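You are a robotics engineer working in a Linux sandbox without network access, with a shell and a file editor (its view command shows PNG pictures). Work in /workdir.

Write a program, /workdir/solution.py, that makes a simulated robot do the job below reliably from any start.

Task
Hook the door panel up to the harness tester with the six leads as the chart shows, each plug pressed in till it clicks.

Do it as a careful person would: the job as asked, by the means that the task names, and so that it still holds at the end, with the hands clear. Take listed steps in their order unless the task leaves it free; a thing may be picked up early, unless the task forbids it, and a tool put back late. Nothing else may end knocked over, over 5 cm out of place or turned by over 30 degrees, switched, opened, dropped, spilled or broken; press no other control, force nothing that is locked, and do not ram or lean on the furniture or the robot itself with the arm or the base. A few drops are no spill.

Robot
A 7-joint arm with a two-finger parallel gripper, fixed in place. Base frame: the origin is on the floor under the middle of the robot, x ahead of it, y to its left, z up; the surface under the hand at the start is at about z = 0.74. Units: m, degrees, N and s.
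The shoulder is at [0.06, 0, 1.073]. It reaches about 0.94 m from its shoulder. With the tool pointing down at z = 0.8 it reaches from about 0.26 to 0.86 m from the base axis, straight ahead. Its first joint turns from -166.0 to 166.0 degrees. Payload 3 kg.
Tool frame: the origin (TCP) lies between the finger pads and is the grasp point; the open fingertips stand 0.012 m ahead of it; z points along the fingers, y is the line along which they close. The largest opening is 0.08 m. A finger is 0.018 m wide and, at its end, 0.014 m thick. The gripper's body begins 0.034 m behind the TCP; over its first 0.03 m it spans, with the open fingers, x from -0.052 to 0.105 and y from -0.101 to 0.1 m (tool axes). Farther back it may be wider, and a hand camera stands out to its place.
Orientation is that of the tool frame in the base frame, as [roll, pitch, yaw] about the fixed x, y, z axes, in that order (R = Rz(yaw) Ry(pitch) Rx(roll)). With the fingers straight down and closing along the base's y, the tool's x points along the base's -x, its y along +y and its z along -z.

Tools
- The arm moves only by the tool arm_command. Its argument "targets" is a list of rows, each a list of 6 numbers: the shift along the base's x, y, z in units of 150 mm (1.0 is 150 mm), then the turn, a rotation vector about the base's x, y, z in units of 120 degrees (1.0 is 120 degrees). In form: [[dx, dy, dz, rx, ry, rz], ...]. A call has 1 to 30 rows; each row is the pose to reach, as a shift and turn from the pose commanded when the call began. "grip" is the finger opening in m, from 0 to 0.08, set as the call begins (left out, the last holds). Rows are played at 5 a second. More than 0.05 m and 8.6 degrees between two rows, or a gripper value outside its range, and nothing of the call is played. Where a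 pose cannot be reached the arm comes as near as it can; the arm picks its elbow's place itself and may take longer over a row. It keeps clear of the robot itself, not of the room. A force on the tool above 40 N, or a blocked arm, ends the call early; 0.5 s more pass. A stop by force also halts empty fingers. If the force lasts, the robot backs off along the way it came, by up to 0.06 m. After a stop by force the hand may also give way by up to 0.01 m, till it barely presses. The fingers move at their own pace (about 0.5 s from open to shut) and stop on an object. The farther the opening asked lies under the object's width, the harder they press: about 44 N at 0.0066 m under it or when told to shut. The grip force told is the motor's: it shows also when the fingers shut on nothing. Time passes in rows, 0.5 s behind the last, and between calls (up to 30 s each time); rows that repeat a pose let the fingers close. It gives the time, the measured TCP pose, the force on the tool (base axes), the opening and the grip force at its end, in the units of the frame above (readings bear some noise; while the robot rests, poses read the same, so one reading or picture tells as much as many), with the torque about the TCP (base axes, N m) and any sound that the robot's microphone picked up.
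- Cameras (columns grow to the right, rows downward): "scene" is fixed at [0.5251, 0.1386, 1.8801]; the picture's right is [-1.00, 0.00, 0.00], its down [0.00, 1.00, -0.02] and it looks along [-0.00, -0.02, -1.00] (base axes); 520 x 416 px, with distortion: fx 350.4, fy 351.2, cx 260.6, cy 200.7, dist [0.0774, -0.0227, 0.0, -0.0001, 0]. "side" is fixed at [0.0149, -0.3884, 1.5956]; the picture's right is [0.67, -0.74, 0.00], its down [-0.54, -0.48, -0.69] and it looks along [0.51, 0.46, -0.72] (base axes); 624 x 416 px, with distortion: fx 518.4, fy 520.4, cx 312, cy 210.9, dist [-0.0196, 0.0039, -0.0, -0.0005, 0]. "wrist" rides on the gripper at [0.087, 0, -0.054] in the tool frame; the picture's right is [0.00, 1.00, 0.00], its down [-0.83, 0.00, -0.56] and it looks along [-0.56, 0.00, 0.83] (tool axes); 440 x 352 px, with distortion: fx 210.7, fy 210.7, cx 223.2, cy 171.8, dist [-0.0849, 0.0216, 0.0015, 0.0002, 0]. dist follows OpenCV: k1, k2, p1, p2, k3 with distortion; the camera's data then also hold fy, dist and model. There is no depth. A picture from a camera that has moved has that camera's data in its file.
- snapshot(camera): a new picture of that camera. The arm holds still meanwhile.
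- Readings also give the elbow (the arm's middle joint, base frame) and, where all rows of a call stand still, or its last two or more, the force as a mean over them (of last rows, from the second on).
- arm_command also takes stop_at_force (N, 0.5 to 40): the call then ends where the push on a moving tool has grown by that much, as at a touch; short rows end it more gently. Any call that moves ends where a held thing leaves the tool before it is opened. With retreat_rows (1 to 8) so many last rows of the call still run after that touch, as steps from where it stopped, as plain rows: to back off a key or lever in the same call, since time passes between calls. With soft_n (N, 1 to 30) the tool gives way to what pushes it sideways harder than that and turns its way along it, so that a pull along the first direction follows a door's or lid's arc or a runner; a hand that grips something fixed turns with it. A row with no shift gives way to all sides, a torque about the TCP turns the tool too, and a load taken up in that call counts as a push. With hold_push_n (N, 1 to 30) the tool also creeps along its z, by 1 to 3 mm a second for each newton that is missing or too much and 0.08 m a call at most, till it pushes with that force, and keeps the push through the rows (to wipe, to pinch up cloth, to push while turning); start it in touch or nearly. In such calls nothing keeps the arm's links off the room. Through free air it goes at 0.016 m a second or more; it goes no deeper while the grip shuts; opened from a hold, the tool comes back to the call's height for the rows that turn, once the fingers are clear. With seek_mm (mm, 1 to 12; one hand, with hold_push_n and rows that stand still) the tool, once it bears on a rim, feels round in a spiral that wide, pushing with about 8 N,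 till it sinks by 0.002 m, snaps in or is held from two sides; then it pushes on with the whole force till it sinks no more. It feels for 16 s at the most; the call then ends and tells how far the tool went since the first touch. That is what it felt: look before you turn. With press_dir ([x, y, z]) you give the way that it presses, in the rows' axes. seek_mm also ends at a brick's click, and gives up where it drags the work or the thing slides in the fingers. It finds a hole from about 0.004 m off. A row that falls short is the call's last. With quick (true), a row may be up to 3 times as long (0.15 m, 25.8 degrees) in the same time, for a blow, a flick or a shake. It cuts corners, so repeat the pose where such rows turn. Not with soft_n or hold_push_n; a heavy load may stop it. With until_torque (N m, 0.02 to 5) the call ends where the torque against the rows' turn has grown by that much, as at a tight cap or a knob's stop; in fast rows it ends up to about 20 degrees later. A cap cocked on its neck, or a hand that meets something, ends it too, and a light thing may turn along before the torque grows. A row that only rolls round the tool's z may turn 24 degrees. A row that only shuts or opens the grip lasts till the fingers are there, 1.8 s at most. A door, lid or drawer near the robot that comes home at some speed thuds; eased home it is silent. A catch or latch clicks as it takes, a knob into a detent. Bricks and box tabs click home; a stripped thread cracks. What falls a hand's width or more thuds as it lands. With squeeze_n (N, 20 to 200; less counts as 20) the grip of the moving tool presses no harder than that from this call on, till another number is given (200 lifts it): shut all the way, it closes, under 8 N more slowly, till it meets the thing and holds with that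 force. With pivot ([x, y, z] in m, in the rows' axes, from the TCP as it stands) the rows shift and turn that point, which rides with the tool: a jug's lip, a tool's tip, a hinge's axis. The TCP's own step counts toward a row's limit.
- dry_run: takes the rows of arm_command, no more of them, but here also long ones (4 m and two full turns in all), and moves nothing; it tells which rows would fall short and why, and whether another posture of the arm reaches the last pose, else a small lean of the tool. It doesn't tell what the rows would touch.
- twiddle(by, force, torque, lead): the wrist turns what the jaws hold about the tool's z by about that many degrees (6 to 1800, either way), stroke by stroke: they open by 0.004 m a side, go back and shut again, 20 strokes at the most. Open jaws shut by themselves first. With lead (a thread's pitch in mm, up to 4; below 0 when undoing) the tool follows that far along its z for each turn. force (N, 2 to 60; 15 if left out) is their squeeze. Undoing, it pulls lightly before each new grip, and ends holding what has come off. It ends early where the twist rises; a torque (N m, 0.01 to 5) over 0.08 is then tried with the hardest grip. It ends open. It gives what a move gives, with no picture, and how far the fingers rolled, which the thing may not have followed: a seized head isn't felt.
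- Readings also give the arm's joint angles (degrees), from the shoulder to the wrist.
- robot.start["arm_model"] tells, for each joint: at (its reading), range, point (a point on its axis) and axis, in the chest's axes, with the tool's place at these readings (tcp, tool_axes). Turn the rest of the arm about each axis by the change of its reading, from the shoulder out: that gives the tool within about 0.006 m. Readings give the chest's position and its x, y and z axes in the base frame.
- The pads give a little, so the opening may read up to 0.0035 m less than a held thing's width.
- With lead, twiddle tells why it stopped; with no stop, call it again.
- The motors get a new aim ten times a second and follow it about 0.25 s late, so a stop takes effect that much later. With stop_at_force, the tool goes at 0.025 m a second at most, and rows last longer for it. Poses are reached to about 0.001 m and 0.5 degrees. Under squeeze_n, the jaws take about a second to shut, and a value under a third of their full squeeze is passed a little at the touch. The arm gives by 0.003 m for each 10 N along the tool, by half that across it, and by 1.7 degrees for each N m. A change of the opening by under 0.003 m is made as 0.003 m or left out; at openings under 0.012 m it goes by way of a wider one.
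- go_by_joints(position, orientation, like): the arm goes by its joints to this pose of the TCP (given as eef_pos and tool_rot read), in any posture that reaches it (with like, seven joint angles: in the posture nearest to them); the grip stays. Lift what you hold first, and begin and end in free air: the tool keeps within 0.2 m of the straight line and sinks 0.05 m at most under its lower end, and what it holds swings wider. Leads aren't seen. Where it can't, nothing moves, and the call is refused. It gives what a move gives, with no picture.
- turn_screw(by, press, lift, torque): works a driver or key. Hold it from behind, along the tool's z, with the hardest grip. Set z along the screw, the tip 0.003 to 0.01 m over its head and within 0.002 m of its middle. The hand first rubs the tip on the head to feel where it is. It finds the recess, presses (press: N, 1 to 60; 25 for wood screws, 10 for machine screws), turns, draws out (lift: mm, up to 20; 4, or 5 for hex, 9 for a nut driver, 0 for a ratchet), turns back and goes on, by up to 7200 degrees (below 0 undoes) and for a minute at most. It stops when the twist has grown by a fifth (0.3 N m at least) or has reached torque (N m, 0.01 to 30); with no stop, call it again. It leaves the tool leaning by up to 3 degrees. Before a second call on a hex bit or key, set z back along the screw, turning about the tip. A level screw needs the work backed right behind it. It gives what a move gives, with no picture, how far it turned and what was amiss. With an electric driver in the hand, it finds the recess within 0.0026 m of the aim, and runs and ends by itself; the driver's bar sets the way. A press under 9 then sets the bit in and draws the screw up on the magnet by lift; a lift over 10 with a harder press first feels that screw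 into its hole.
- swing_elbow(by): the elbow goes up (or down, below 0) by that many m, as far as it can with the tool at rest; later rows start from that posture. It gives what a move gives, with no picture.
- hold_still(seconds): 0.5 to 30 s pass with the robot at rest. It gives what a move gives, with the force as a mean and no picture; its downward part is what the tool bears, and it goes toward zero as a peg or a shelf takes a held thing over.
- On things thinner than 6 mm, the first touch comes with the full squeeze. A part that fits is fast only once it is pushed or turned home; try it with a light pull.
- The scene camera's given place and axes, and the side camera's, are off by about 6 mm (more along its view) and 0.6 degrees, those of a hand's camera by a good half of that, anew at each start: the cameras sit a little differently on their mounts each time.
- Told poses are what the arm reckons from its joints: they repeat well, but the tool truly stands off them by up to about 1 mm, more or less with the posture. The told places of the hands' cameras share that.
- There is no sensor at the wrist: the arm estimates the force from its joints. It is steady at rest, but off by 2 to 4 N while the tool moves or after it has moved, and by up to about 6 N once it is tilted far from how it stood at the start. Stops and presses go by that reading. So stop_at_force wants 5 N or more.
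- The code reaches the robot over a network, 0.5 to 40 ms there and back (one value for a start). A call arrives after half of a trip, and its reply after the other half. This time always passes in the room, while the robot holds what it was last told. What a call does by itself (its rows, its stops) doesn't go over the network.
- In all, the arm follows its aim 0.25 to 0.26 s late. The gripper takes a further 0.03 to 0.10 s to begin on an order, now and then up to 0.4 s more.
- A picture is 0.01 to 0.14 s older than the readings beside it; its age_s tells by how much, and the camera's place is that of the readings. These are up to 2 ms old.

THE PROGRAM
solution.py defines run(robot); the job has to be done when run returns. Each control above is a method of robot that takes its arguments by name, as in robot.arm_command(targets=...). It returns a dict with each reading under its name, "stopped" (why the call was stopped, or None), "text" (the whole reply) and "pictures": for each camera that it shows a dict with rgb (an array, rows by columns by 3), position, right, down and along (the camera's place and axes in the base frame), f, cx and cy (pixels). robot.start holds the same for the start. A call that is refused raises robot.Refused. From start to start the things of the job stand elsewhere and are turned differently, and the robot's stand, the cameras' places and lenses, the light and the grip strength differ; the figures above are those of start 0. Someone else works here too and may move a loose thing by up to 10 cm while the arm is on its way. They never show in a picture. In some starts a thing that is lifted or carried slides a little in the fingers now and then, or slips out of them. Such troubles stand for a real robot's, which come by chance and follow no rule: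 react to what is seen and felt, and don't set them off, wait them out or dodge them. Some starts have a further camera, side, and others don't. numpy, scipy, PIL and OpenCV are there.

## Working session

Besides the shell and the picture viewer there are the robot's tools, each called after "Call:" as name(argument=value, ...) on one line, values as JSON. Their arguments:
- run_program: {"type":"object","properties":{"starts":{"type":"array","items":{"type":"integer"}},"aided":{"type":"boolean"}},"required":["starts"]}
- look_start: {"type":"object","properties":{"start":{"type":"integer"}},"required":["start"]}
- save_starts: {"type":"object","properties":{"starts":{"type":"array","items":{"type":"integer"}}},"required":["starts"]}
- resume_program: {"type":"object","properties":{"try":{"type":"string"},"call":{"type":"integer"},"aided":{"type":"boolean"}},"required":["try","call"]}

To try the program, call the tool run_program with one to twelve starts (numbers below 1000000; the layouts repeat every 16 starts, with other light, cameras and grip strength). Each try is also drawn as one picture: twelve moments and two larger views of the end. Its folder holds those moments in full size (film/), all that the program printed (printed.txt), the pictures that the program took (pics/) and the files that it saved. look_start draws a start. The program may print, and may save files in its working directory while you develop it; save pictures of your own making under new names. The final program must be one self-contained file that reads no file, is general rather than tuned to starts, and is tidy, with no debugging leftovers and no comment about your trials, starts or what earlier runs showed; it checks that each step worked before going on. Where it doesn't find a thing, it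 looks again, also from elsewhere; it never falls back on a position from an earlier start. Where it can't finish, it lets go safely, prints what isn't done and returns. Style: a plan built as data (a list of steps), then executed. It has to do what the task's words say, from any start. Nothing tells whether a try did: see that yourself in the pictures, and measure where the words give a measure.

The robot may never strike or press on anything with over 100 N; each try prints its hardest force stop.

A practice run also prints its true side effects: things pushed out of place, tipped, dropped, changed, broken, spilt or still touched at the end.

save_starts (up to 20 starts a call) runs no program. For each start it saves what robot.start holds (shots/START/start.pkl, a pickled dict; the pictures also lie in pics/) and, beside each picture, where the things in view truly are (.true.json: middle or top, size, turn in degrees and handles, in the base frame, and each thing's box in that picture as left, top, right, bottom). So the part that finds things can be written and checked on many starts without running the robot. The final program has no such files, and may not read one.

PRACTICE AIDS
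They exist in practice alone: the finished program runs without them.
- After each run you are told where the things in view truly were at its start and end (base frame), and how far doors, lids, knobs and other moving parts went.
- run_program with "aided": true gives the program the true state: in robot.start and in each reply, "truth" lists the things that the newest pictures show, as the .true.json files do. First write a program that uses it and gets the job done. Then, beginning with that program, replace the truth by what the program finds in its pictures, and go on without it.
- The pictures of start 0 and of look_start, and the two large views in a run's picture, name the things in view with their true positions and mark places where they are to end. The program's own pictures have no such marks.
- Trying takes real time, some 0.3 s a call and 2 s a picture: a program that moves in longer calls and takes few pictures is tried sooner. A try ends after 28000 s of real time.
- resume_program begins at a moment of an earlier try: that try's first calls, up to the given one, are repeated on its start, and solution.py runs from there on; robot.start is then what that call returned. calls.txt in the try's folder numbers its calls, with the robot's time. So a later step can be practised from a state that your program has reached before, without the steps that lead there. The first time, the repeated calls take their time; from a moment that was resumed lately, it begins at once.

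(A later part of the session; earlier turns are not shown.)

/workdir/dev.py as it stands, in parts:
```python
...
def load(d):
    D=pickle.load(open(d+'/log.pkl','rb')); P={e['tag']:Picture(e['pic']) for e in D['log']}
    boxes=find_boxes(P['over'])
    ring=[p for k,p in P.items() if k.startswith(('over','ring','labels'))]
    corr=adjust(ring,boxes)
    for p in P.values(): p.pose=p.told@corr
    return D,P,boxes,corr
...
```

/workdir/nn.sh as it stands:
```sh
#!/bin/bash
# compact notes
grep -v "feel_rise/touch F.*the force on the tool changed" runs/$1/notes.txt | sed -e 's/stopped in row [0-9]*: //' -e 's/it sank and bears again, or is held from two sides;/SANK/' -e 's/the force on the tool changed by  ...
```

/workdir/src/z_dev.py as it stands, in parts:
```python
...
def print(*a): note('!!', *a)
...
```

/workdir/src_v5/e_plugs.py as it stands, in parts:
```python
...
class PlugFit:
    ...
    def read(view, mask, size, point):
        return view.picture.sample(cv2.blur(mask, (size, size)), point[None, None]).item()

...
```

```bash
cd /workdir; cp -r src src_v6; for s in 40 41 42 43 44 45; do echo "#### $s"; ./ns.sh 050_start$s | cut -c1-900; done
```

```text
#### 40
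wP5@22 g60/w/l30 h56,ov165? h4,ov86 h4,ov80 SNAP LT(0.24,-0.1[0])
wT3@53 g90/w/l0 h89,ov201? h17,ov102 h15,ov151 SNAP LF(0.14,-0.1[0]) f-0.1
bP2@89 g70/w/l20 h66,ov170? h8,ov57 h5,ov90 SNAP LT(0.30,0.3)
bT4@122 g90/w/l0 T:come_round T:come_round !!something was in the way
bT4@139 g60/n/l32 T:come_round T:come_round !!something was in the way U
bT4@160 T:pinch | pinched [-0.048,0.0,0.004] opening 0.0031 call 173 !!the plug has to be laid elsewhere first T:put_down | put down at [-0.31,0.08] call 176
bT4@185 g90/w/l12 h86,ov74? h14,ov0 !!held like this,the plug cannot go into its socket [204 put_down/touch ] | put down at [-0.33,-0.02] call 204
bT4@212 g80/w/l19 T:come_round T:come_round T:come_round !!something was in the way
bT4@231 | pinched [0.038,0.0,0.004] opening 0.0027 call 244 !!the plug has to be laid elsewhere first T:put_down | put down at [-0.31,0.08] call 247 U
bT4@258 g50/n/l22 h43,ov235? h3,ov156 h2,ov129 | cable@279 -160 | swept@283 -145 h4,ov131 SNAP LT(0.35,-0.3)
rP1@292 g60/w/l30 h56,ov149? h6,ov71 h6,ov69 | cable@313 -89 | swept@317 -35 h6,ov69 SNAP LT(0.35,-0.1[0])
rT2@326 U g90/n/l0 h80,ov213 h2,ov118 h2,ov137 SNAP LT(0.35,-0.1[0])
gP6@362 U g60/w/l32 T:come_round h57,ov5! h0,ov1 !!held like this,the plug cannot go into its socket T:put_down | put down at [-0.28,0.17] call 388
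gP6@397 g70/w/l20 h59,ov191 h5,ov116 h5,ov113! SNAP LT(0.28,-0.4[0])
gT5@428 U g90/w/l0 h89,ov208? h23,ov90 h23,ov131 sank f5.3 snap f0.5
yT1@473 g60/w/l30 h55,ov158? h3,ov108 h3,ov103 SNAP LT(0.33,0.1[0])
yP3@506 U g90/w/l12 h90,ov119? h7,ov53 h8,ov35 SNAP LT(0.33,0.0[0])
oT6@538 g60/w/l30 h56,ov160? h4,ov91 h4,ov92 SNAP LT(0.32,-0.4[0])
oP4@569 g90/w/l0 h91,ov197! h17,ov94 h20,ov76! SNAP LT(0.21,0.4[0]) | !! All twelve plugs have clicked home. | END seated 12 t 1250 cpu 52
#### 41
wP5@22 g50/n/l40 h45,ov142? h1,ov110 h0,ov90 SNAP LT(0.25,0.1[0])
wT3@53 g90/w/l12 h86,ov77? h9,ov33 h10,ov24 sank h10,ov26 [86 seat/enter [-0.5,-1.9,-29.8]] fNone !!the plug has not gone home
wT3@99 fNone !!no loose white plug was found
wT3@148 !!no loose white plug was found
wT3@186 | !! the arm fell short; looking from elsewhere | !! the arm fell short; looking from elsewhere | !! the arm fell short; looking from elsewhere !!no loose white plug was found U
wT3@218 !!no loose white plug was found
wT3@255 !!no loose white plug was found
wT3@291 !!no loose white plug was found
wT3@329 | !! the arm fell short; looking from elsewhere | !! the arm fell short; looking from elsewhere | !! the arm fell short; looking from elsewhere !!no loose white plug was found U
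bP2@361 g60/n/l30 h54,ov122? h12,ov32 h10,ov57 SNAP LT(0.28,0.9) f1.3 [397 draw_out pop] | drawn out@397 h8,ov185 SNAP LT(0.32,0.4)
bT4@408 g90/n/l0 h78,ov221 h17,ov71 h14,ov104 | cable@429 -137 | swept@433 -145 h15,ov115 SNAP LT(0.30,0.4)
rP1@442 g60/w/l30 h56,ov147? h9,ov60 h8,ov86 SNAP LT(0.34,-0.2[0])
rT2@473 g90/w/l0 h85,ov185? h12,ov120 h13,ov106 SNAP LT(0.33,0.1[0])
gP6@502 U g60/n/l30 h56,ov137? h12,ov51 h12,ov40 | cable@527 77 | swept@531 35 h12,ov39 sank f4.7 f4.2 snap f-0.1
gT5@552 g90/n/l12 !!the fingers stand at 0.0221 m: the plug is askew o | put down at [0.38,-0.02] call 571
gT5@579 U g90/w/l12 h85,ov68? h13,ov24 h15,ov3 | cable@603 158 | swept@607 145 h16,ov0 | cable@608 178 | swept@612 -145 h15,ov0 sank h21,ov2 sank f4.7 [628 seat/thumb the force on the tool passed its limit at 40 N (the sna] f0.3
yT1@635 g50/w/l40 h45,ov151? h6,ov76 h5,ov85 SNAP LT(0.32,-0.1[0])
yP3@667 g90/w/l0 h87,ov185? h22,ov120 h22,ov125 | cable@688 102 | swept@692 -180 h22,ov119 | cable@693 102 | swept@697 -180 h22,ov126 | cable@698 97 | swept@702 -180 h21,ov135 | cable@703 102 [707 seat/enter the force on the tool passed its limit at 40 N (the sna] LT(0.22,0.3[0])
oT6@712 g60/w/l30 h56,ov154? h6,ov82 h6,ov72 SNAP LT(0.34,0.2[0])
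oP4@743 g90/w/l0 h91,ov200? h71,ov168 h13,ov100 h18,ov259 | cable@774 -103 T:sweep | swept@779 -35 h14,ov108 | cable@780 152 | swept@784 145 h10,ov174 | cable@785 152 T:sweep | swept@789 35 h15,ov103 | cable@790 147 SNAP LT(0.31,-0.1[0])
wT3@807 U !!no loose white plug was found
wT3@850 !!no loose white plug was found
wT3@887 U !!no loose white plug was found
wT3@926 !!no loose white plug was found U
wT3@967 !!no loose white plug was found
wT3@1008 !!no loose white plug was found
wT3@1045 U !!no loose white plug was found
wT3@1084 !!no loose white plug was found U
wT3@1133 !!no loose white plug was found
wT3@1171 !!no loose white plug was found
wT3@1208 U !!no loose white plug was found
wT3@1247 !!no loose white plug was found U
wT3@1288 !!no loose white plug was found
wT3@1333 !!no loose white plug was found | !! Not done: white lead into tester socket 3 | END seated 11 t 2412 cpu 147
#### 42
wP5@23 g60/w/l30 h56,ov162? h5,ov93 h9,ov92 SNAP LT(0.29,0.0[0])
wT3@54 g90/w/l0 T:come_round h86,ov158? h8,ov105 h4,ov200 T:enter SNAP LF(0.17,0.3[0]) f10.3 [90 thumb/ease the held thing left the tool; the commanded pose is] f4.0 T:draw_out !!something was in the way
wT3@102 f6.7 f3.7 [120 draw_out pop] | drawn out@120 h1,ov49! T:enter T:enter [126 seat/enter [0.1,-0.1,-1.1]] h10,ov61! T:enter T:enter h10,ov45! T:enter T:enter !!the plug did not go into its socket T:put_down | put down at [0.31,0.08] call 148
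wT3@156 fNone g90/w/l21 !!the fingers stand at 0.0211 m: the plug is askew o T:put_down | put down at [0.32,0.05] call 182
wT3@190 g80/n/l32 [199 fetch/pick the force on the tool passed its limit at 40 N (the] h70,ov158 h7,ov105 h8,ov97 SNAP LF(0.17,0.5[0]) f0.6
bP2@225 | no grasp [[0.135,0.258,0.007],[0.134,0.296,0.009]] | pinched [-0.044,0.0,0.004] opening 0.0032 call 239 !!the plug has to be laid elsewhere first | put down at [0.28,0.14] call 243
bP2@251 g60/w/l30 h54,ov154? h10,ov38 h8,ov77 SNAP LT(0.31,0.1)
bT4@282 g60/n/l13 h56,ov244? h12,ov93 h12,ov102 | cable@303 -50 | swept@307 -145 h12,ov105 | cable@308 -50 | swept@312 -35 h12,ov104 | cable@313 -60 | swept@317 145 h12,ov106 | cable@318 -60 SNAP LT(0.35,0.1)
rP1@327 g60/w/l30 h56,ov152? h8,ov60 h8,ov71 sank f4.4 snap f0.2
rT2@365 U g-90/w/l0 h90,ov176! h-14,ov82 h-15,ov94 SNAP LT(0.32,1.3[0]) f0.8 [402 draw_out pop] | drawn out@402 h10,ov145 SNAP LT(0.31,-0.3[0])
gP6@413 g70/w/l20 h65,ov130? h12,ov42 h16,ov50 sank f5.4 f5.3 f5.0 f4.9 [459 seat/thumb the force on the tool passed its limit at 41 N (the] f4.2 | drawn out@467 h7,ov218 SNAP LT(0.31,0.2[0])
gT5@478 g90/n/l0 T:come_round h78,ov246 h14,ov140 h15,ov121 SNAP LT(0.27,0.4[0])
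yT1@509 g60/w/l30 h56,ov148? h7,ov85 h10,ov80 SNAP LT(0.33,0.4[0])
yP3@541 g70/w/l20 h66,ov142? h9,ov62 h14,ov51 SNAP LT(0.32,0.4[0])
oT6@571 g60/n/l27 T:come_round T:come_round h64,ov36 h2,ov31 h1,ov39 | cable@598 -5 | swept@602 -145 h2,ov39 | cable@603 -10 | swept@607 0 h2,ov43 [611 seat/enter [-1.5,-1.2,-2.7]] !!the arm fell short U
oT6@622 [630 revisit/thumb the held thing left the tool; the commanded pose is] f12.9 f7.3 [636 revisit/thumb the held thing left the tool; the commanded pose is sna] f2.4 [644 draw_out pop] | drawn out@644 h9,ov165 SNAP LT(0.30,0.5[0])
oP4@655 g60/w/l30 h57,ov139? h7,ov66 h8,ov38 SNAP LT(0.34,0.3[0]) | !! All twelve plugs have clicked home. | END seated 12 t 1355 cpu 54
#### 43
wP5@22 g80/n/l21 !!the fingers closed to 0.0000 m,which is no plug
wP5@39 g60/w/l32 !!the plug is no longer where it lay
wP5@52 !!the hand has no room to take the lead
wP5@67 g90/w/l22 T:come_round !!the fingers closed to 0.0000 m,which is no plug
wP5@87 g70/n/l23 h68,ov46? h12,ov20 h20,ov12 sank f1.9 [118 seat/thumb the force on the tool passed its limit at 40 N (the sna] f0.2
wT3@125 U g90/w/l0 h86,ov177? h11,ov115 h6,ov217 SNAP LF(0.15,0.1[0]) f5.1 f2.0 [166 draw_out pop] | drawn out@166 h-4,ov43! T:enter T:enter h40,ov2 !!the plug has turned in the fingers T:put_down | put down at [0.32,-0.07] call 179
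wT3@187 fNone g70/n/l29 h70,ov213? h9,ov67 h55,ov0 !!the plug has turned in the fingers | put down at [0.26,-0.09] call 223
wT3@231 g30/w/l42 h23,ov96 h1,ov111 h-0,ov110 T:enter sank f3.0 snap f-0.4
bP2@268 g80/w/l18 h77,ov34 h15,ov0 !!held like this,the plug cannot go into its socket | put down at [-0.28,-0.04] call 290 U
bP2@300 g20/n/l39 h22,ov209? h20,ov206 SNAP LT(0.32,0.1)
bT4@324 g60/w/l30 h54,ov127? h5,ov50 h5,ov62 | cable@346 -143 | swept@350 -145 h4,ov66 sank f2.7 f2.6 f2.2 f2.2 [374 seat/thumb the force on the tool passed its limit at 42 N (the] f2.4 | drawn out@382 h6,ov181 | cable@384 -168 | swept@388 -180 h7,ov186 | cable@389 -173 T:sweep | swept@393 -145 h3,ov157 | cable@394 -173 | swept@398 -35 h4,ov120 | cable@399 -158 sank f3.3 f2.3 [412 seat/thumb the force on the tool passed its limit at 41 N (the sna] f2.1 [419 draw_out pop] | drawn out@419 h12,ov167 | cable@421 -163 | swept@425 -180 h12,ov166 SNAP LT(0.33,-0.1)
rP1@435 U g60/w/l30 h56,ov164? h7,ov69 h11,ov76 SNAP LT(0.35,0.2[0])
rT2@467 U g70/w/l20 h66,ov151? h7,ov73 h6,ov77 sank f3.7 f3.4 snap f0.3
gP6@511 U g60/n/l30 h55,ov124? h8,ov50 h10,ov54 SNAP LT(0.30,-0.1[0])
gT5@545 U g60/n/l30 h44,ov207 h9,ov117 h10,ov120 SNAP LT(0.24,0.0[0])
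yT1@582 g60/w/l30 h56,ov172? h8,ov85 h12,ov93 SNAP LT(0.34,0.1[0])
yP3@615 g70/w/l20 h66,ov176? h6,ov94 h5,ov97 | cable@642 10 | swept@646 0 h5,ov110 SNAP LT(0.34,0.5[0])
oT6@655 U g60/w/l30 h56,ov166? h7,ov74 h11,ov87 SNAP LT(0.35,-0.0[0])
oP4@687 U g60/w/l30 h59,ov128? h9,ov50 h14,ov38 SNAP LT(0.33,0.3[0]) | !! All twelve plugs have clicked home. | END seated 12 t 1450 cpu 58
#### 44
wP5@22 g90/w/l12 h89,ov108? h14,ov38 h16,ov25 sank f5.3 f4.9 f4.3 f3.9 [91 seat/thumb the force on the tool passed its limit at 41 N (the] f3.5 | drawn out@98 h9,ov209 SNAP LT(0.22,-0.2[0])
wT3@109 g90/w/l0 [120 fetch/pick ] h89,ov144? h11,ov106 h12,ov94 SNAP LT(0.23,-0.1[0])
bP2@140 U g70/w/l20 h66,ov141? h9,ov46 h10,ov41 SNAP LT(0.32,0.3)
bT4@173 g50/w/l40 T:come_round T:come_round !!something was in the way
bT4@193 g60/w/l30 T:come_round h47,ov61 h-8,ov80 h-9,ov76 | cable@216 106 | swept@220 145 h-10,ov74 SNAP LT(0.34,0.4)
rP1@229 g60/w/l30 h56,ov164? h6,ov82 h6,ov90 SNAP LT(0.36,0.3[0])
rT2@259 g70/w/l20 h66,ov171? h5,ov87 h5,ov84 SNAP LT(0.34,-0.1[0])
gP6@289 g60/w/l30 h57,ov160? h5,ov58 h5,ov75 SNAP LT(0.28,-0.2[0])
gT5@322 U g90/n/l0 T:come_round h84,ov169 h13,ov53 h13,ov66 sank f4.8 f4.1 f3.7 f3.4 snap f-0.4
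yT1@377 g60/w/l30 h56,ov165? h6,ov80 h5,ov93 SNAP LT(0.33,-0.3[0])
yP3@409 g60/w/l30 h57,ov165? h3,ov72 h3,ov64 SNAP LT(0.33,-0.1[1])
oT6@439 U g60/w/l30 h56,ov152? h9,ov62 h8,ov77 | cable@463 -144 | swept@467 -145 h8,ov79 SNAP LT(0.35,-0.1[0])
oP4@476 g60/w/l30 h56,ov143? h8,ov68 h8,ov67 SNAP LT(0.36,-0.1[0]) | !! All twelve plugs have clicked home. | END seated 12 t 1026 cpu 43
#### 45
wP5@22 g60/w/l30 h56,ov170? h2,ov96 h-2,ov195 SNAP LT(0.29,0.4[0])
wT3@53 g60/w/l30 h55,ov159? h11,ov64 h8,ov167 SNAP LF(0.16,0.0[0]) f-0.4
bP2@87 g60/n/l30 h52,ov164? h6,ov59 h5,ov120! SNAP LT(0.30,0.1)
bT4@119 g60/n/l22 T:come_round h57,ov112? h8,ov34 h7,ov51 f5.4 f4.1 [159 seat/thumb the force on the tool passed its limit at 40 N (the sna] f0.0
rP1@166 U g60/w/l30 h56,ov141? h8,ov75 h7,ov66 SNAP LT(0.34,0.1[0])
rT2@199 g-90/n/l0 h-82,ov188! h120,ov239! h119,ov246 !!the plug has turned in the fingers [229 put_down/touch ] | put down at [-0.38,-0.0] call 229 U
rT2@240 g30/n/l32 h26,ov284? h11,ov213 h9,ov202 | cable@260 83 | swept@264 145 h10,ov224 | cable@265 -92 | swept@269 -145 h9,ov204 | cable@270 -167 | swept@274 -35 h10,ov213 | cable@275 -167 SNAP LF(0.11,1.2[0]) f-0.3
gP6@289 g60/n/l30 h56,ov156? h7,ov62 h6,ov76 SNAP LT(0.26,-0.2[0])
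gT5@321 g90/n/l0 h87,ov253? h19,ov104 h19,ov115 sank f2.8 snap f-0.2
yT1@361 g60/w/l30 h57,ov143? h7,ov84 h7,ov78 | cable@384 13 | swept@388 145 h13,ov76 | cable@389 -162 | swept@393 -145 h12,ov77 | cable@394 -157 | swept@398 -35 h12,ov80 | cable@399 -157 sank f4.4 snap f-0.2
yP3@416 g70/w/l20 h66,ov163? h5,ov86 h6,ov74 SNAP LT(0.34,-0.0[0])
oT6@450 g60/w/l30 h56,ov155? h7,ov94 h12,ov74 SNAP LT(0.34,-0.1[0])
oP4@481 g80/w/l10 h76,ov162? h6,ov103 h9,ov55 SNAP LT(0.33,-0.1[0]) U | !! All twelve plugs have clicked home. | END seated 12 t 1052 cpu 45
```

```bash
cd /workdir; for s in 46 47 48 49 50 51; do echo "#### $s"; ./ns.sh 050_start$s | cut -c1-700; done
```

```text
#### 46
wP5@23 g60/n/l30 h56,ov156? h6,ov97 h11,ov92 SNAP LT(0.22,-0.0[0])
wT3@54 g90/w/l0 T:come_round T:come_round T:come_round !!something was in the way
wT3@74 U g80/w/l16 T:come_round !!something was in the way
wT3@93 | pinched [-0.048,0.0,0.004] opening 0.0031 call 106 !!the plug has to be laid elsewhere first | put down at [0.33,0.03] call 109
wT3@117 g90/w/l0 h86,ov172? h9,ov110 h5,ov206 SNAP LF(0.18,0.8[0]) f-0.1
bP2@151 g60/w/l30 h54,ov159? h8,ov41 h6,ov92 SNAP LT(0.31,-0.1)
bT4@182 g40/n/l26 h45,ov197? h12,ov100 h12,ov123 | cable@203 123 | swept@207 145 h11,ov129 SNAP LT(0.35,-0.1)
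rP1@216 U g60/w/l30 h56,ov159? h9,ov71 h9,ov79 sank f1.3 snap f-0.2
rT2@256 U g-90/n/l0 h-83,ov290! h101,ov233 T:stand_up !!something was in the way | put down at [-0.38,0.0] call 281 U
rT2@292 g60/n/l30 h56,ov234? h6,ov122 h6,ov117 | cable@312 -32 | swept@316 -145 h6,ov108 | cable@317 -32 | swept@321 -35 h10,ov89 | cable@322 -87 | swept@326 145 h11,ov115 | cable@327 -47 sank f4.5 snap f-0.7
gP6@344 g60/n/l30 h55,ov151? h7,ov54 h7,ov72 SNAP LT(0.30,0.0[0])
gT5@375 g90/n/l0 h90,ov216? h84,ov153 h16,ov63 h16,ov76 sank f4.2 f3.8 [418 seat/thumb the force on the tool passed its limit at 40 N (the sna] f-0.4
yT1@425 g60/w/l31 h57,ov68? h11,ov22 h12,ov28 | cable@449 -177 | swept@453 -180 h13,ov32 | cable@454 3 | swept@458 0 h13,ov34 | cable@459 13 | swept@463 145 h13,ov34 | cable@464 13 f2.6 snap f-0.7
yP3@481 g-80/w/l10 h-78,ov226! h-10,ov90 h-11,ov90 | cable@507 -41 | swept@511 -145 h-15,ov85 sank f3.6 snap f-0.6
oT6@528 g60/w/l30 h57,ov171? h4,ov74 h4,ov87 | cable@551 -142 | swept@555 -145 h4,ov92 SNAP LT(0.36,-0.3[0])
oP4@564 g90/w/l0 h86,ov186? h83,ov162 h13,ov74 h11,ov102 SNAP LT(0.33,0.1[0]) | !! All twelve plugs have clicked home. | END seated 12 t 1228 cpu 49
#### 47
wP5@22 g70/w/l20 h66,ov131? h5,ov80 h19,ov67 SNAP LF(0.17,-0.1[0]) f0.7
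wT3@58 U g90/w/l9 h86,ov166? h7,ov136 h4,ov209 T:enter sank h3,ov225 T:enter h9,ov233 T:enter [100 seat/enter the force on the tool passed its limit at 40 N (the [-4] !!the plug did not go into its socket T:put_down | put down at [0.32,-0.05] call 105
wT3@113 fNone g60/n/l30 h78,ov167 h8,ov110 h7,ov130 sank [153 seat/thumb the held thing left the tool; the commanded pose is] f5.5 [155 seat/thumb the force on the tool passed its limit at 40 N (the sna] f0.2
bP2@162 g60/n/l30 h53,ov111? h10,ov32 h12,ov23 sank h12,ov31 h16,ov49 sank !!the plug did not go into its socket | put down at [-0.28,0.08] call 209
bP2@218 fNone g40/n/l29 h36,ov262? h9,ov156 h10,ov139 SNAP LT(0.31,-0.1)
bT4@265 U g80/n/l16 T:come_round T:come_round T:come_round h72,ov185 h24,ov88 h25,ov77 | cable@297 -22 | swept@301 -35 h25,ov82 sank f4.6 snap f0.1
rP1@318 U g60/w/l30 h57,ov116? h6,ov58 h6,ov60 | cable@341 -81 | swept@345 -35 h3,ov63 SNAP LT(0.36,-0.5[0])
rT2@354 U g-90/w/l0 h93,ov185! h-14,ov101 h-14,ov108 SNAP LT(0.32,1.0[0]) f0.8 [390 draw_out pop] | drawn out@390 h7,ov192! | cable@392 8 T:sweep | swept@396 145 h5,ov171! | cable@397 13 T:sweep | swept@401 0 h22,ov0! T:enter [406 seat/enter [-2.7,-3.0,-0.6]] h11,ov199! T:enter h11,ov211! T:enter [422 seat/enter [7.0,-1.9,-2.9]] !!the plug did not go into its socket | put down at [-0.38,0.01] call 428 [432 recover/let_go thud]
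rT2@436 fNone g50/w/l40 h35,ov216 h9,ov198 h11,ov154 sank f5.0 f4.6 f3.1 f3.1 f3.1 | drawn out@502 h6,ov188 SNAP LT(0.36,-0.1[0])
gP6@513 g60/n/l30 h55,ov113? h12,ov31 h16,ov44 sank f5.3 [545 seat/thumb the force on the tool passed its limit at 40 N (the sna] f0.3
gT5@552 U g90/w/l0 h91,ov189? h15,ov71 h15,ov71 | cable@577 -122 | swept@581 -145 h17,ov88 sank f4.4 f4.5 [594 seat/thumb the force on the tool passed its limit at 40 N (the] f2.1 snap f0.4 [607 let_go ]
yT1@607 [608 let_go the force on the tool passed its limit at 46 N (the] g60/w/l30 h56,ov150? h7,ov70 h8,ov89 SNAP LT(0.32,0.3[0])
yP3@640 g60/w/l30 h55,ov151? h5,ov74 | !! the panel has been shifted by 0.017 m h6,ov70 SNAP LT(0.36,0.1[0])
oT6@672 U g60/w/l30 h56,ov142? h9,ov68 h9,ov77 | cable@696 -112 | swept@700 -145 h8,ov75 SNAP LT(0.30,-0.9[0])
oP4@709 g80/w/l10 h76,ov169? h8,ov86 h8,ov86 SNAP LT(0.37,-0.1[0]) | !! the tester has been shifted by 0.002 m | !! All twelve plugs have clicked home. | END seated 12 t 1542 cpu 56
#### 48
wP5@23 g60/w/l30 h56,ov156? h7,ov89 h12,ov64 SNAP LT(0.20,-0.7[0])
wT3@54 g90/w/l0 h86,ov163? h14,ov99 h14,ov103 SNAP LF(0.20,-0.5[0]) f-0.3
bP2@91 U g60/n/l30 h54,ov152? h9,ov48 h12,ov94 f1.9 snap f-0.3
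bT4@132 g40/n/l17 h44,ov200? h13,ov104 h12,ov118 | cable@155 -146 | swept@159 -145 h12,ov138 SNAP LT(0.32,-0.8)
rP1@168 U g60/w/l30 h56,ov141? h5,ov64 h7,ov65 | cable@192 147 | swept@196 145 h8,ov45 | cable@197 137 | swept@201 -145 h8,ov53 | cable@202 -38 T:sweep | swept@206 -145 h8,ov53 | cable@207 -33 SNAP LT(0.36,-0.4[0])
rT2@216 U g50/w/l22 h50,ov162? h0,ov99 h-1,ov99 SNAP LT(0.34,-0.3[0])
gP6@251 U g90/w/l12 !!the plug is no longer where it lay
gP6@270 g90/w/l22 !!the fingers closed to 0.0000 m,which is no plug U
gP6@291 !!the hand has no room to take the lead
gP6@305 g90/w/l12 T:come_round T:come_round !!something was in the way
gP6@324 g60/w/l14 T:come_round h82,ov35 h13,ov1 !!held like this,the plug cannot go into its socket | put down at [-0.28,0.11] call 347 U
gP6@357 g60/n/l30 h57,ov205? h4,ov113 h9,ov110 SNAP LT(0.27,-0.3[0])
gT5@392 g60/n/l30 T:come_round !!the fingers closed to 0.0078 m,which is no plug
gT5@414 g60/w/l30 T:come_round T:come_round !!something was in the way U
gT5@434 T:pinch !!the fingers missed the cable
gT5@454 g60/w/l30 h54,ov140? [469 fetch/stand_up the held thing left the tool; the commanded pose is] !!the arm stopped: the held thing left the tool; the T:put_down | put down at [0.38,-0.08] call 473
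gT5@481 g60/w/l30 T:come_round !!the fingers closed to 0.0036 m,which is no plug
gT5@506 | pinched [0.121,0.0,0.004] opening 0.0036 call 519 !!the plug has to be laid elsewhere first T:climb_out [521 shed/touch the force on the tool changed by as much as was ask] T:climb_out [523 shed/touch the force on the tool changed by as much as was ask] T:climb_out T:shed T:climb_out T:shed T:climb_out [529 climb_out/touch ] [530 put_down/carry pop] | !! while putting the lead down: the arm fell short | !! the panel has been shifted by 0.035 m
gT5@538 g70/w/l33 T:come_round !!the fingers closed to 0.0021 m,which is no plug [556 recover/ease the force on the tool passed its limit at 40 N (the] | !! the panel has been shifted by 0.004 m
gT5@564 g70/w/l23 T:come_round T:come_round !!something was in the way
yT1@581 g60/w/l30 T:come_round h56,ov126? h8,ov57 h8,ov54 sank f1.8 snap f-0.1
yP3@620 g-90/w/l0 h91,ov153? | !! the panel has been shifted by 0.002 m h-12,ov47 h-13,ov39 SNAP LF(0.36,1.4[0]) f0.7 [653 draw_out pop] | drawn out@653 h10,ov144 SNAP LT(0.34,0.1[0])
oT6@664 U | !! the panel has been shifted by 0.002 m g80/w/l16 h76,ov117? h20,ov43 h21,ov36 sank f5.4 f4.5 f3.7 [706 seat/thumb the force on the tool passed its limit at 40 N (the sna] f-0.3
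oP4@713 g90/w/l0 h88,ov178? h77,ov175 h12,ov93 h10,ov121 SNAP LF(0.29,3.3[2]) f2.9 [754 draw_out pop] | drawn out@754 h12,ov211 | cable@756 46 | swept@760 145 | !! the panel has been shifted by 0.001 m h12,ov199 | cable@761 51 | swept@765 -145 h13,ov180 | cable@766 -139 | swept@770 -145 h13,ov183 | cable@771 -139 SNAP LT(0.31,-0.1[0]) | !! the green plug has come out of panel socket 6
gP6@788 U | !! the panel has been shifted by 0.001 m fNone g80/w/l16 h76,ov57! h18,ov1 !!held like this,the plug cannot go into its socket | put down at [0.28,0.14] call 827
gP6@835 g60/n/l32 T:come_round h56,ov160? h9,ov52 h9,ov64 | cable@862 -49 | swept@862 -49 h10,ov73 | cable@863 -49 | swept@863 -49 h9,ov72 | cable@864 -49 | swept@864 -49 h9,ov66 | cable@865 -49 T:enter sank f6.3 snap f-0.4
gT5@882 U | no grasp [[0.176,0.061,0.009]] | !! the tester has been shifted by 0.002 m | pinched [0.079,0.0,0.004] opening 0.0033 call 905 !!the plug has to be laid elsewhere first T:climb_out T:climb_out T:shed T:climb_out T:shed T:climb_out T:shed T:climb_out [915 climb_out/touch ] [916 put_down/carry pop] | !! while putting the lead down: the arm fell short | !! the panel has been shifted by 0.012 m
gT5@924 g60/n/l30 h57,ov149? h14,ov58 h14,ov45 sank f4.9 [953 seat/thumb the force on the tool passed its limit at 40 N (the sna] f-0.7 T:let_go T:climb_out T:shed T:climb_out | !! the tester has been shifted by 0.002 m | !! the green plug has come out of panel socket 6
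gP6@972 fNone !!no loose green plug was found
gP6@1023 U !!no loose green plug was found
gP6@1061 !!no loose green plug was found
gP6@1098 U | !! the tester has been shifted by 0.002 m !!no loose green plug was found | !! the tester has been shifted by 0.002 m
gP6@1136 !!no loose green plug was found
gP6@1177 !!no loose green plug was found
gP6@1214 U !!no loose green plug was found
gP6@1253 !!no loose green plug was found | !! Not done: green lead into panel socket 6 | END seated 11 t 2392 cpu 125
#### 49
wP5@23 g50/n/l40 h44,ov138? h4,ov85 h7,ov71 SNAP LT(0.28,-0.3[0])
wT3@54 g80/w/l4 h74,ov183? h7,ov133 h7,ov155 sank f3.6 [85 seat/thumb the force on the tool passed its limit at 40 N (the sna] f-0.1
bP2@92 g60/n/l30 h53,ov126? h11,ov37 h13,ov86 sank f4.8 [123 seat/thumb the force on the tool passed its limit at 40 N (the sna] f-0.1
bT4@130 g60/w/l30 h43,ov191 h4,ov109 h8,ov119 SNAP LT(0.35,-0.5)
rP1@158 g60/w/l30 h55,ov163? h7,ov76 h6,ov76 | cable@180 98 | swept@184 35 h6,ov78 | cable@185 103 | swept@189 145 h6,ov73 SNAP LT(0.36,-0.2[0])
rT2@198 U g-90/w/l0 h91,ov99! h-12,ov92 h-14,ov57! sank f4.6 snap f-0.3
gP6@241 g90/w/l12 h86,ov75? h13,ov8 h13,ov10 sank f5.6 snap f-0.3
gT5@281 U g90/n/l0 h78,ov218 h16,ov93 h16,ov95 SNAP LT(0.30,-0.2[0])
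yT1@314 g60/w/l30 h57,ov151? h11,ov69 h10,ov66 SNAP LT(0.32,-0.3[0])
yP3@346 g70/w/l20 h67,ov142? h4,ov76 h5,ov68 SNAP LT(0.33,0.1[0])
oT6@376 g60/w/l30 h56,ov158? h8,ov70 h9,ov80 | cable@398 -141 | swept@402 -145 h11,ov82 [406 seat/enter [1.9,-2.9,-4.1]] h8,ov73 sank f3.8 f3.5 f3.3 f2.8 [434 seat/thumb the force on the tool passed its limit at 41 N (the] f2.0 | drawn out@441 h7,ov186 SNAP LT(0.36,0.4[0])
oP4@452 g80/w/l10 h77,ov168? h10,ov86 h16,ov75 SNAP LT(0.32,0.3[0]) U | !! All twelve plugs have clicked home. | END seated 12 t 990 cpu 40
#### 50
wP5@22 g60/w/l30 h54,ov128? h11,ov57 | !! the panel has been shifted by 0.001 m h12,ov57 SNAP LT(0.21,0.5[0])
wT3@53 U g90/w/l12 h86,ov45 h8,ov0 !!held like this,the plug cannot go into its socket | put down at [0.28,0.01] call 76 | !! the panel has been shifted by 0.001 m
wT3@84 g70/n/l20 h67,ov180? h4,ov94 h11,ov99 h60,ov0 !!the plug has turned in the fingers | put down at [0.33,0.0] call 110
wT3@118 g60/n/l30 h57,ov178? h10,ov90 h57,ov37 !!the plug has turned in the fingers T:put_down | put down at [0.33,-0.02] call 141
wT3@149 g60/w/l30 T:come_round T:come_round T:come_round !!something was in the way
wT3@174 g50/w/l40 T:come_round !!the fingers stand at 0.0221 m: the plug is askew o | put down at [0.33,0.0] call 190
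wT3@198 g60/w/l30 !!the fingers stand at 0.0218 m: the plug is askew o | put down at [0.28,0.03] call 212
wT3@220 U g80/n/l16 h94,ov152 h14,ov70 h14,ov59! | cable@243 -152 | swept@247 -145 h14,ov60! | cable@248 -152 | swept@252 145 h14,ov70! | cable@253 -152 | swept@257 -35 h13,ov85! | cable@258 -152 SNAP LT(0.20,0.5[0])
bP2@267 g50/n/l40 h45,ov99? h6,ov42 h10,ov63 SNAP LT(0.32,0.6)
bT4@298 U g60/w/l30 h54,ov106? h8,ov22 h6,ov48 | cable@320 163 T:sweep | swept@324 180 h6,ov47 | cable@325 158 | swept@329 145 h7,ov40 sank f7.9 snap f1.3 [346 draw_out pop] | drawn out@346 h9,ov155 | cable@348 148 | swept@352 145 h12,ov153 | cable@353 163 | swept@357 -145 h12,ov132 | cable@358 158 | swept@362 35 h18,ov119 SNAP LT(0.26,0.4)
rP1@372 U g60/w/l30 h55,ov126? h7,ov38 h8,ov40 sank f6.1 f6.1 [409 seat/thumb the force on the tool passed its limit at 40 N (the sna] f1.5 [416 draw_out pop] | drawn out@416 h8,ov166 SNAP LT(0.35,1.2[0]) f1.4 [432 draw_out pop] | drawn out@432 h9,ov151 SNAP LF(0.34,1.9[0]) f1.6 [448 draw_out pop] | drawn out@448 h10,ov151 SNAP LF(0.34,1.4[0]) f1.5
rT2@464 U g90/w/l12 h86,ov31 h15,ov0 !!held like this,the plug cannot go into its socket [486 put_down/carry the held thing left the tool; the commanded pose is] | !! while putting the lead down: the arm stopped: the held thing left the tool; the commanded pose is now the m
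rT2@494 g50/w/l40 !!the fingers stand at 0.0202 m: the plug is askew o | put down at [-0.39,-0.0] call 511
rT2@519 U g60/w/l30 h71,ov135 h13,ov61 h14,ov50 sank f6.6 snap f1.9 [557 draw_out pop] | drawn out@557 h9,ov149 SNAP LT(0.34,1.0[0]) f1.9 [573 draw_out pop] | drawn out@573 h9,ov161 SNAP LT(0.33,1.2[0]) f1.7 [589 draw_out pop] | drawn out@589 | !! the tester has been shifted by 0.001 m h10,ov166 SNAP LT(0.33,0.4[0])
gP6@600 U g80/n/l16 h76,ov32 h14,ov0 !!held like this,the plug cannot go into its socket | put down at [-0.28,0.14] call 623
gP6@632 g60/n/l30 h56,ov180? h8,ov87 h8,ov90 SNAP LF(0.27,1.3[0]) f1.9 [673 draw_out pop] | drawn out@673 h9,ov152 | cable@675 -128 | swept@679 -35 h9,ov149 SNAP LF(0.27,1.5[0]) f1.5 [694 draw_out pop] | drawn out@694 h9,ov136 SNAP LF(0.22,2.4[0]) f1.5 [710 draw_out pop] | drawn out@710 h12,ov77 | cable@712 -93 | swept@716 -145 h15,ov72 | cable@717 -73 | swept@721 145 h15,ov62 h15,ov67 sank h15,ov62 !!the plug did not go into its socket | put down at [0.28,0.17] call 748 U | !! the panel has been shifted by 0.003 m
gP6@758 fNone g60/n/l30 T:come_round h59,ov40 h-6,ov15 h6,ov7 sank f7.8 snap f1.4
gT5@813 | no grasp [[0.165,0.041,0.007]] | pinched [-0.045,0.0,0.004] opening 0.0035 call 839 !!the plug has to be laid elsewhere first T:climb_out [841 shed/touch the force on the tool changed by as much as was ask] T:climb_out [843 shed/touch pop] T:put_down | put down at [0.37,-0.09] call 847
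gT5@855 g50/w/l40 T:come_round !!the fingers closed to 0.0035 m,which is no plug
gT5@875 !!the fingers missed the cable
gT5@895 U g90/n/l19 h103,ov113! T:stand_up !!something was in the way T:put_down | put down at [0.39,-0.0] call 915
gT5@924 g80/n/l25 !!the plug is no longer where it lay
gT5@937 [949 fetch/pinch the held thing left the tool; the commanded pose is] !!the fingers missed the cable
gT5@958 g80/w/l30 T:come_round !!the fingers stand at 0.0230 m: the plug is askew o | put down at [0.38,0.05] call 974 [979 look_at/travel thud,thud]
gT5@982 U g60/w/l30 h55,ov103? h6,ov42 h6,ov40 SNAP LT(0.30,0.5[0])
yT1@1017 g60/w/l30 h57,ov119? [1030 stand_up/carry the held thing left the tool; the commanded pose is thu] !!the arm stopped: the held thing left the tool; the
yT1@1038 g50/w/l39 h47,ov27 h2,ov4 !!held like this,the plug cannot go into its socket T:put_down | put down at [0.28,0.17] call 1063
yT1@1071 g60/w/l30 h57,ov182? h5,ov100 h8,ov99 SNAP LF(0.14,6.1[0]) f1.2 [1111 draw_out pop] | drawn out@1111 h10,ov162 SNAP LT(0.34,-0.0[0])
yP3@1122 U g70/w/l20 h68,ov177? h6,ov112 h4,ov80 SNAP LT(0.38,0.5[0])
oT6@1154 g60/w/l30 T:come_round T:come_round !!something was in the way
oT6@1172 g90/w/l0 T:come_round h90,ov162? h15,ov61 h22,ov69 | cable@1197 82 | swept@1201 145 h22,ov69 SNAP LT(0.35,0.6[0])
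oP4@1210 g70/w/l20 h55,ov5 !!something was in the way | put down at [0.37,0.02] call 1232
oP4@1240 U g70/n/l23 h68,ov106? h10,ov32 h10,ov49 [1270 seat/enter [2.7,-4.1,-8.2]] h4,ov36 sank f7.8 snap f2.2 [1291 draw_out pop] | drawn out@1291 h9,ov136 SNAP LF(0.10,6.9[0]) f1.5 [1307 draw_out pop] | drawn out@1307 h9,ov155 SNAP LT(0.26,0.4[0]) | !! the green plug has come out of panel socket 6
gP6@1327 fNone | no grasp [[0.085,0.193,0.007]] | !! the tester has been shifted by 0.001 m | pinched [0.084,0.0,0.004] opening 0.0029 call 1370 !!the plug has to be laid elsewhere first | put down at [0.32,0.07] call 1373 [1378 park/travel thud] U | !! Not done: green lead into panel socket 6 | END seated 11 t 2738 cpu 102
#### 51
wP5@23 g60/w/l30 h56,ov149? h7,ov64 h11,ov74 SNAP LF(0.19,0.1[0]) f0.8 [59 draw_out pop] | drawn out@59 | !! the panel has been shifted by 0.001 m h6,ov176 SNAP LT(0.25,-0.1[0])
wT3@70 g80/n/l26 [83 fetch/pick the held thing left the tool; the commanded pose is] !!the arm stopped: the held thing left the tool; the
wT3@92 g80/n/l26 h73,ov197? h5,ov157 h24,ov0! SNAP LF(0.16,0.3[0]) f7.4 [124 thumb/ease the held thing left the tool; the commanded pose is] f1.7 [131 draw_out pop] | drawn out@131 h10,ov155! T:enter h14,ov148 SNAP LF(0.16,0.3[0]) f5.1 f0.7
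bP2@159 g60/w/l30 h54,ov148? h8,ov42 | !! the panel has been shifted by 0.002 m h8,ov84 SNAP LT(0.31,0.0)
bT4@190 g60/w/l30 h44,ov200 h9,ov63 h9,ov92 SNAP LT(0.27,0.7) f0.7
rP1@225 g60/w/l30 [235 fetch/pick the held thing left the tool; the commanded pose is] !!the arm stopped: the held thing left the tool; the
rP1@245 g60/w/l30 h57,ov129? h7,ov69 h11,ov77 SNAP LT(0.35,0.5[0])
rT2@275 U g-90/w/l0 h93,ov143! h-18,ov98 h-18,ov111 SNAP LF(0.29,1.9[0]) f0.7
gP6@311 g60/n/l30 h55,ov141? h9,ov60 h8,ov79 SNAP LT(0.27,0.5[0])
gT5@342 U g90/n/l0 T:come_round h80,ov167 h11,ov61 h15,ov77 | cable@367 -164 | swept@371 -180 h15,ov86 | cable@372 -164 T:sweep | swept@376 -145 h14,ov80 | cable@377 -164 | swept@381 -35 h15,ov76 | cable@382 21 sank f4.7 f4.6 f4.4 snap f0.5 T:let_go
yT1@408 g60/w/l30 h57,ov141? h7,ov63 h9,ov78 SNAP LT(0.31,0.1[0])
yP3@440 g70/w/l20 h67,ov140? h8,ov69 h10,ov71 SNAP LT(0.34,-0.2[0])
oT6@474 g80/w/l16 T:come_round h77,ov129? h10,ov62 h10,ov64 | cable@498 151 | swept@502 145 h10,ov68 | cable@503 91 | swept@507 35 h9,ov53 | cable@508 66 | swept@512 -145 h11,ov52 | cable@513 96 sank f2.9 snap f0.5
oP4@530 U g80/w/l10 h77,ov159? h8,ov66 h9,ov40 sank f3.8 snap f0.2 | !! All twelve plugs have clicked home. | END seated 12 t 1102 cpu 46
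```

```bash
cd /workdir; cat > t_bias.py <<'E'
import pickle,glob,re,numpy as np,cv2,sys
np.set_printoptions(precision=1,suppress=True,linewidth=160)
for d in sorted(glob.glob('runs/0[345]*_start*')):
    try: D=pickle.load(open(d+'/log.pkl','rb'))
    except Exception as e: continue
    if not D['bench']: continue
    txt=open(d+'/notes.txt').read()
    if txt.count('==')<8: continue
    seen=[float(x) for m,x in re.findall(r'looks@\d+ \w+ match ([\d.]+) rise ([-\d.]+)',txt) if float(m)>0.2]
    felt=[float(x) for x in re.findall(r'felt@\d+ ([-\d.]+)',txt) if float(x)<2.3]
    c=D['corr']
    print(d[5:], 'tester z %.1f panel z %.1f'%((D['bench'][0][2]-0.8)*1000,(D['bench'][1][2]-0.774)*1000),'mount',c[:3,3]*1000,np.degrees(cv2.Rodrigues(c[:3,:3])[0].ravel()),'seen %.1f'%np.median(seen) if seen else '','felt',np.array(felt))
E
python t_bias.py; python - <<'E'
import glob,json
for f in sorted(glob.glob('/workdir/shots/*/pics/*scene.true.json'))[:20]:
    t=json.load(open(f)); t=t if isinstance(t,list) else t.get('things',t)
    print(f.split('/')[3],[(x['name'],x.get('centre') or x.get('top')) for x in t if 'plug' not in x['name']][:4])
E
```

```text
050_start40 tester z 0.2 panel z -0.0 mount [-0.5 -1.3  6.5] [-0.   0.3 -0.1] seen -0.1 felt [-0.1  0.5]
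050_start41 tester z -0.6 panel z -0.5 mount [ 0.4  0.8 -5.2] [0.1 0.5 0.2] seen 0.2 felt [ 1.3 -0.1  0.3]
050_start42 tester z -1.1 panel z -1.0 mount [-0.8  1.7 -2.5] [-0.1  0.2  0.3] seen 0.3 felt [0.6 0.2 0.8]
050_start43 tester z -0.4 panel z -0.6 mount [-1.  -0.9 -5.6] [ 0.1  0.2 -0. ] seen 0.1 felt [ 1.9  0.2  2.  -0.4  2.2  2.2  2.1  0.3]
050_start44 tester z 0.3 panel z 0.2 mount [-2.  -2.3  5.8] [-0.1  0.2 -0. ] seen -0.1 felt [-0.4]
050_start45 tester z -0.6 panel z -0.5 mount [ 4.   3.9 10.3] [-0.   0.2  0.1] seen 0.0 felt [-0.4  0.  -0.3 -0.2 -0.2]
050_start46 tester z 0.2 panel z 0.2 mount [-1.   0.7 -4.6] [-0.3  0.  -0.1] seen -0.1 felt [-0.1  1.3 -0.2 -0.7 -0.4 -0.7 -0.6]
050_start47 tester z -1.1 panel z -1.0 mount [-3.1 -0.5 -2.4] [-0.1  0.1  0.2] seen -0.1 felt [0.7 0.2 0.1 0.8 0.3 2.1 0.4]
050_start48 tester z -0.2 panel z -0.2 mount [-3.3  1.3 -0.1] [-0.1  0.1  0.3] seen -0.2 felt [-0.3  1.9 -0.3  1.8 -0.1  0.7 -0.3 -0.4 -0.7]
050_start49 tester z -0.5 panel z -0.6 mount [-0.4 -0.8  2.5] [-0.4  0.1  0. ] seen -0.2 felt [-0.1 -0.1 -0.3 -0.3  2. ]
050_start50 tester z -2.3 panel z -2.4 mount [1.5 1.4 6. ] [-0.1 -0.2 -0.2] seen 0.6 felt [1.3 1.5 1.4 1.6 1.5 1.9 1.9 1.7 1.9 1.5 1.5 1.4 1.2 2.2 1.5]
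050_start51 tester z -0.8 panel z -0.8 mount [-1.9 -0.9 -5. ] [-0.5 -0.1  0.2] seen 0.3 felt [0.8 1.7 0.7 0.7 0.7 0.5 0.5 0.2]
0 [('red lead', [0.434, 0.527, 0.745]), ('green lead', [0.494, 0.555, 0.744]), ('white lead', [0.645, 0.486, 0.743]), ('yellow lead', [0.483, -0.266, 0.743])]
1 [('red lead', [0.714, -0.033, 0.744]), ('green lead', [0.734, -0.073, 0.744]), ('white lead', [0.822, -0.178, 0.743]), ('yellow lead', [0.124, -0.493, 0.743])]
10 [('red lead', [0.503, 0.445, 0.743]), ('green lead', [0.632, 0.469, 0.744]), ('white lead', [0.688, 0.402, 0.743]), ('yellow lead', [0.502, -0.318, 0.744])]
11 [('red lead', [0.17, 0.69, 0.743]), ('green lead', [0.228, 0.722, 0.743]), ('white lead', [0.327, 0.796, 0.743]), ('yellow lead', [0.685, 0.121, 0.743])]
12 [('red lead', [0.674, -0.088, 0.743]), ('green lead', [0.749, -0.172, 0.743]), ('white lead', [0.869, -0.273, 0.743]), ('yellow lead', [0.192, -0.614, 0.743])]
13 [('red lead', [0.028, 0.609, 0.743]), ('green lead', [0.169, 0.741, 0.743]), ('white lead', [0.15, 0.754, 0.745]), ('yellow lead', [0.558, 0.084, 0.743])]
14 [('red lead', [-0.038, 0.591, 0.745]), ('green lead', [0.032, 0.618, 0.744]), ('white lead', [0.116, 0.744, 0.743]), ('yellow lead', [0.498, 0.088, 0.743])]
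15 [('red lead', [0.027, 0.578, 0.744]), ('green lead', [0.1, 0.546, 0.743]), ('white lead', [0.233, 0.765, 0.743]), ('yellow lead', [0.554, 0.02, 0.743])]
2 [('red lead', [0.047, 0.524, 0.743]), ('green lead', [0.15, 0.627, 0.745]), ('white lead', [0.163, 0.657, 0.744]), ('yellow lead', [0.54, 0.044, 0.743])]
3 [('red lead', [0.067, 0.562, 0.743]), ('green lead', [0.227, 0.642, 0.743]), ('white lead', [0.285, 0.724, 0.743]), ('yellow lead', [0.669, 0.056, 0.744])]
4 [('red lead', [-0.06, 0.713, 0.743]), ('green lead', [0.053, 0.704, 0.748]), ('white lead', [0.069, 0.8, 0.743]), ('yellow lead', [0.515, 0.184, 0.743])]
5 [('red lead', [0.035, 0.616, 0.743]), ('green lead', [0.109, 0.666, 0.743]), ('white lead', [0.205, 0.75, 0.743]), ('yellow lead', [0.604, 0.086, 0.743])]
6 [('red lead', [0.046, 0.597, 0.744]), ('green lead', [0.065, 0.584, 0.745]), ('white lead', [0.318, 0.695, 0.743]), ('yellow lead', [0.476, -0.031, 0.743])]
7 [('red lead', [0.064, 0.615, 0.743]), ('green lead', [0.191, 0.619, 0.743]), ('white lead', [0.212, 0.743, 0.743]), ('yellow lead', [0.635, 0.056, 0.744])]
8 [('red lead', [-0.047, 0.591, 0.743]), ('green lead', [0.037, 0.647, 0.743]), ('white lead', [0.128, 0.749, 0.743]), ('yellow lead', [0.518, 0.042, 0.743])]
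9 [('red lead', [0.312, 0.49, 0.743]), ('green lead', [0.403, 0.473, 0.743]), ('white lead', [0.586, 0.43, 0.743]), ('yellow lead', [0.299, -0.223, 0.743])]
```

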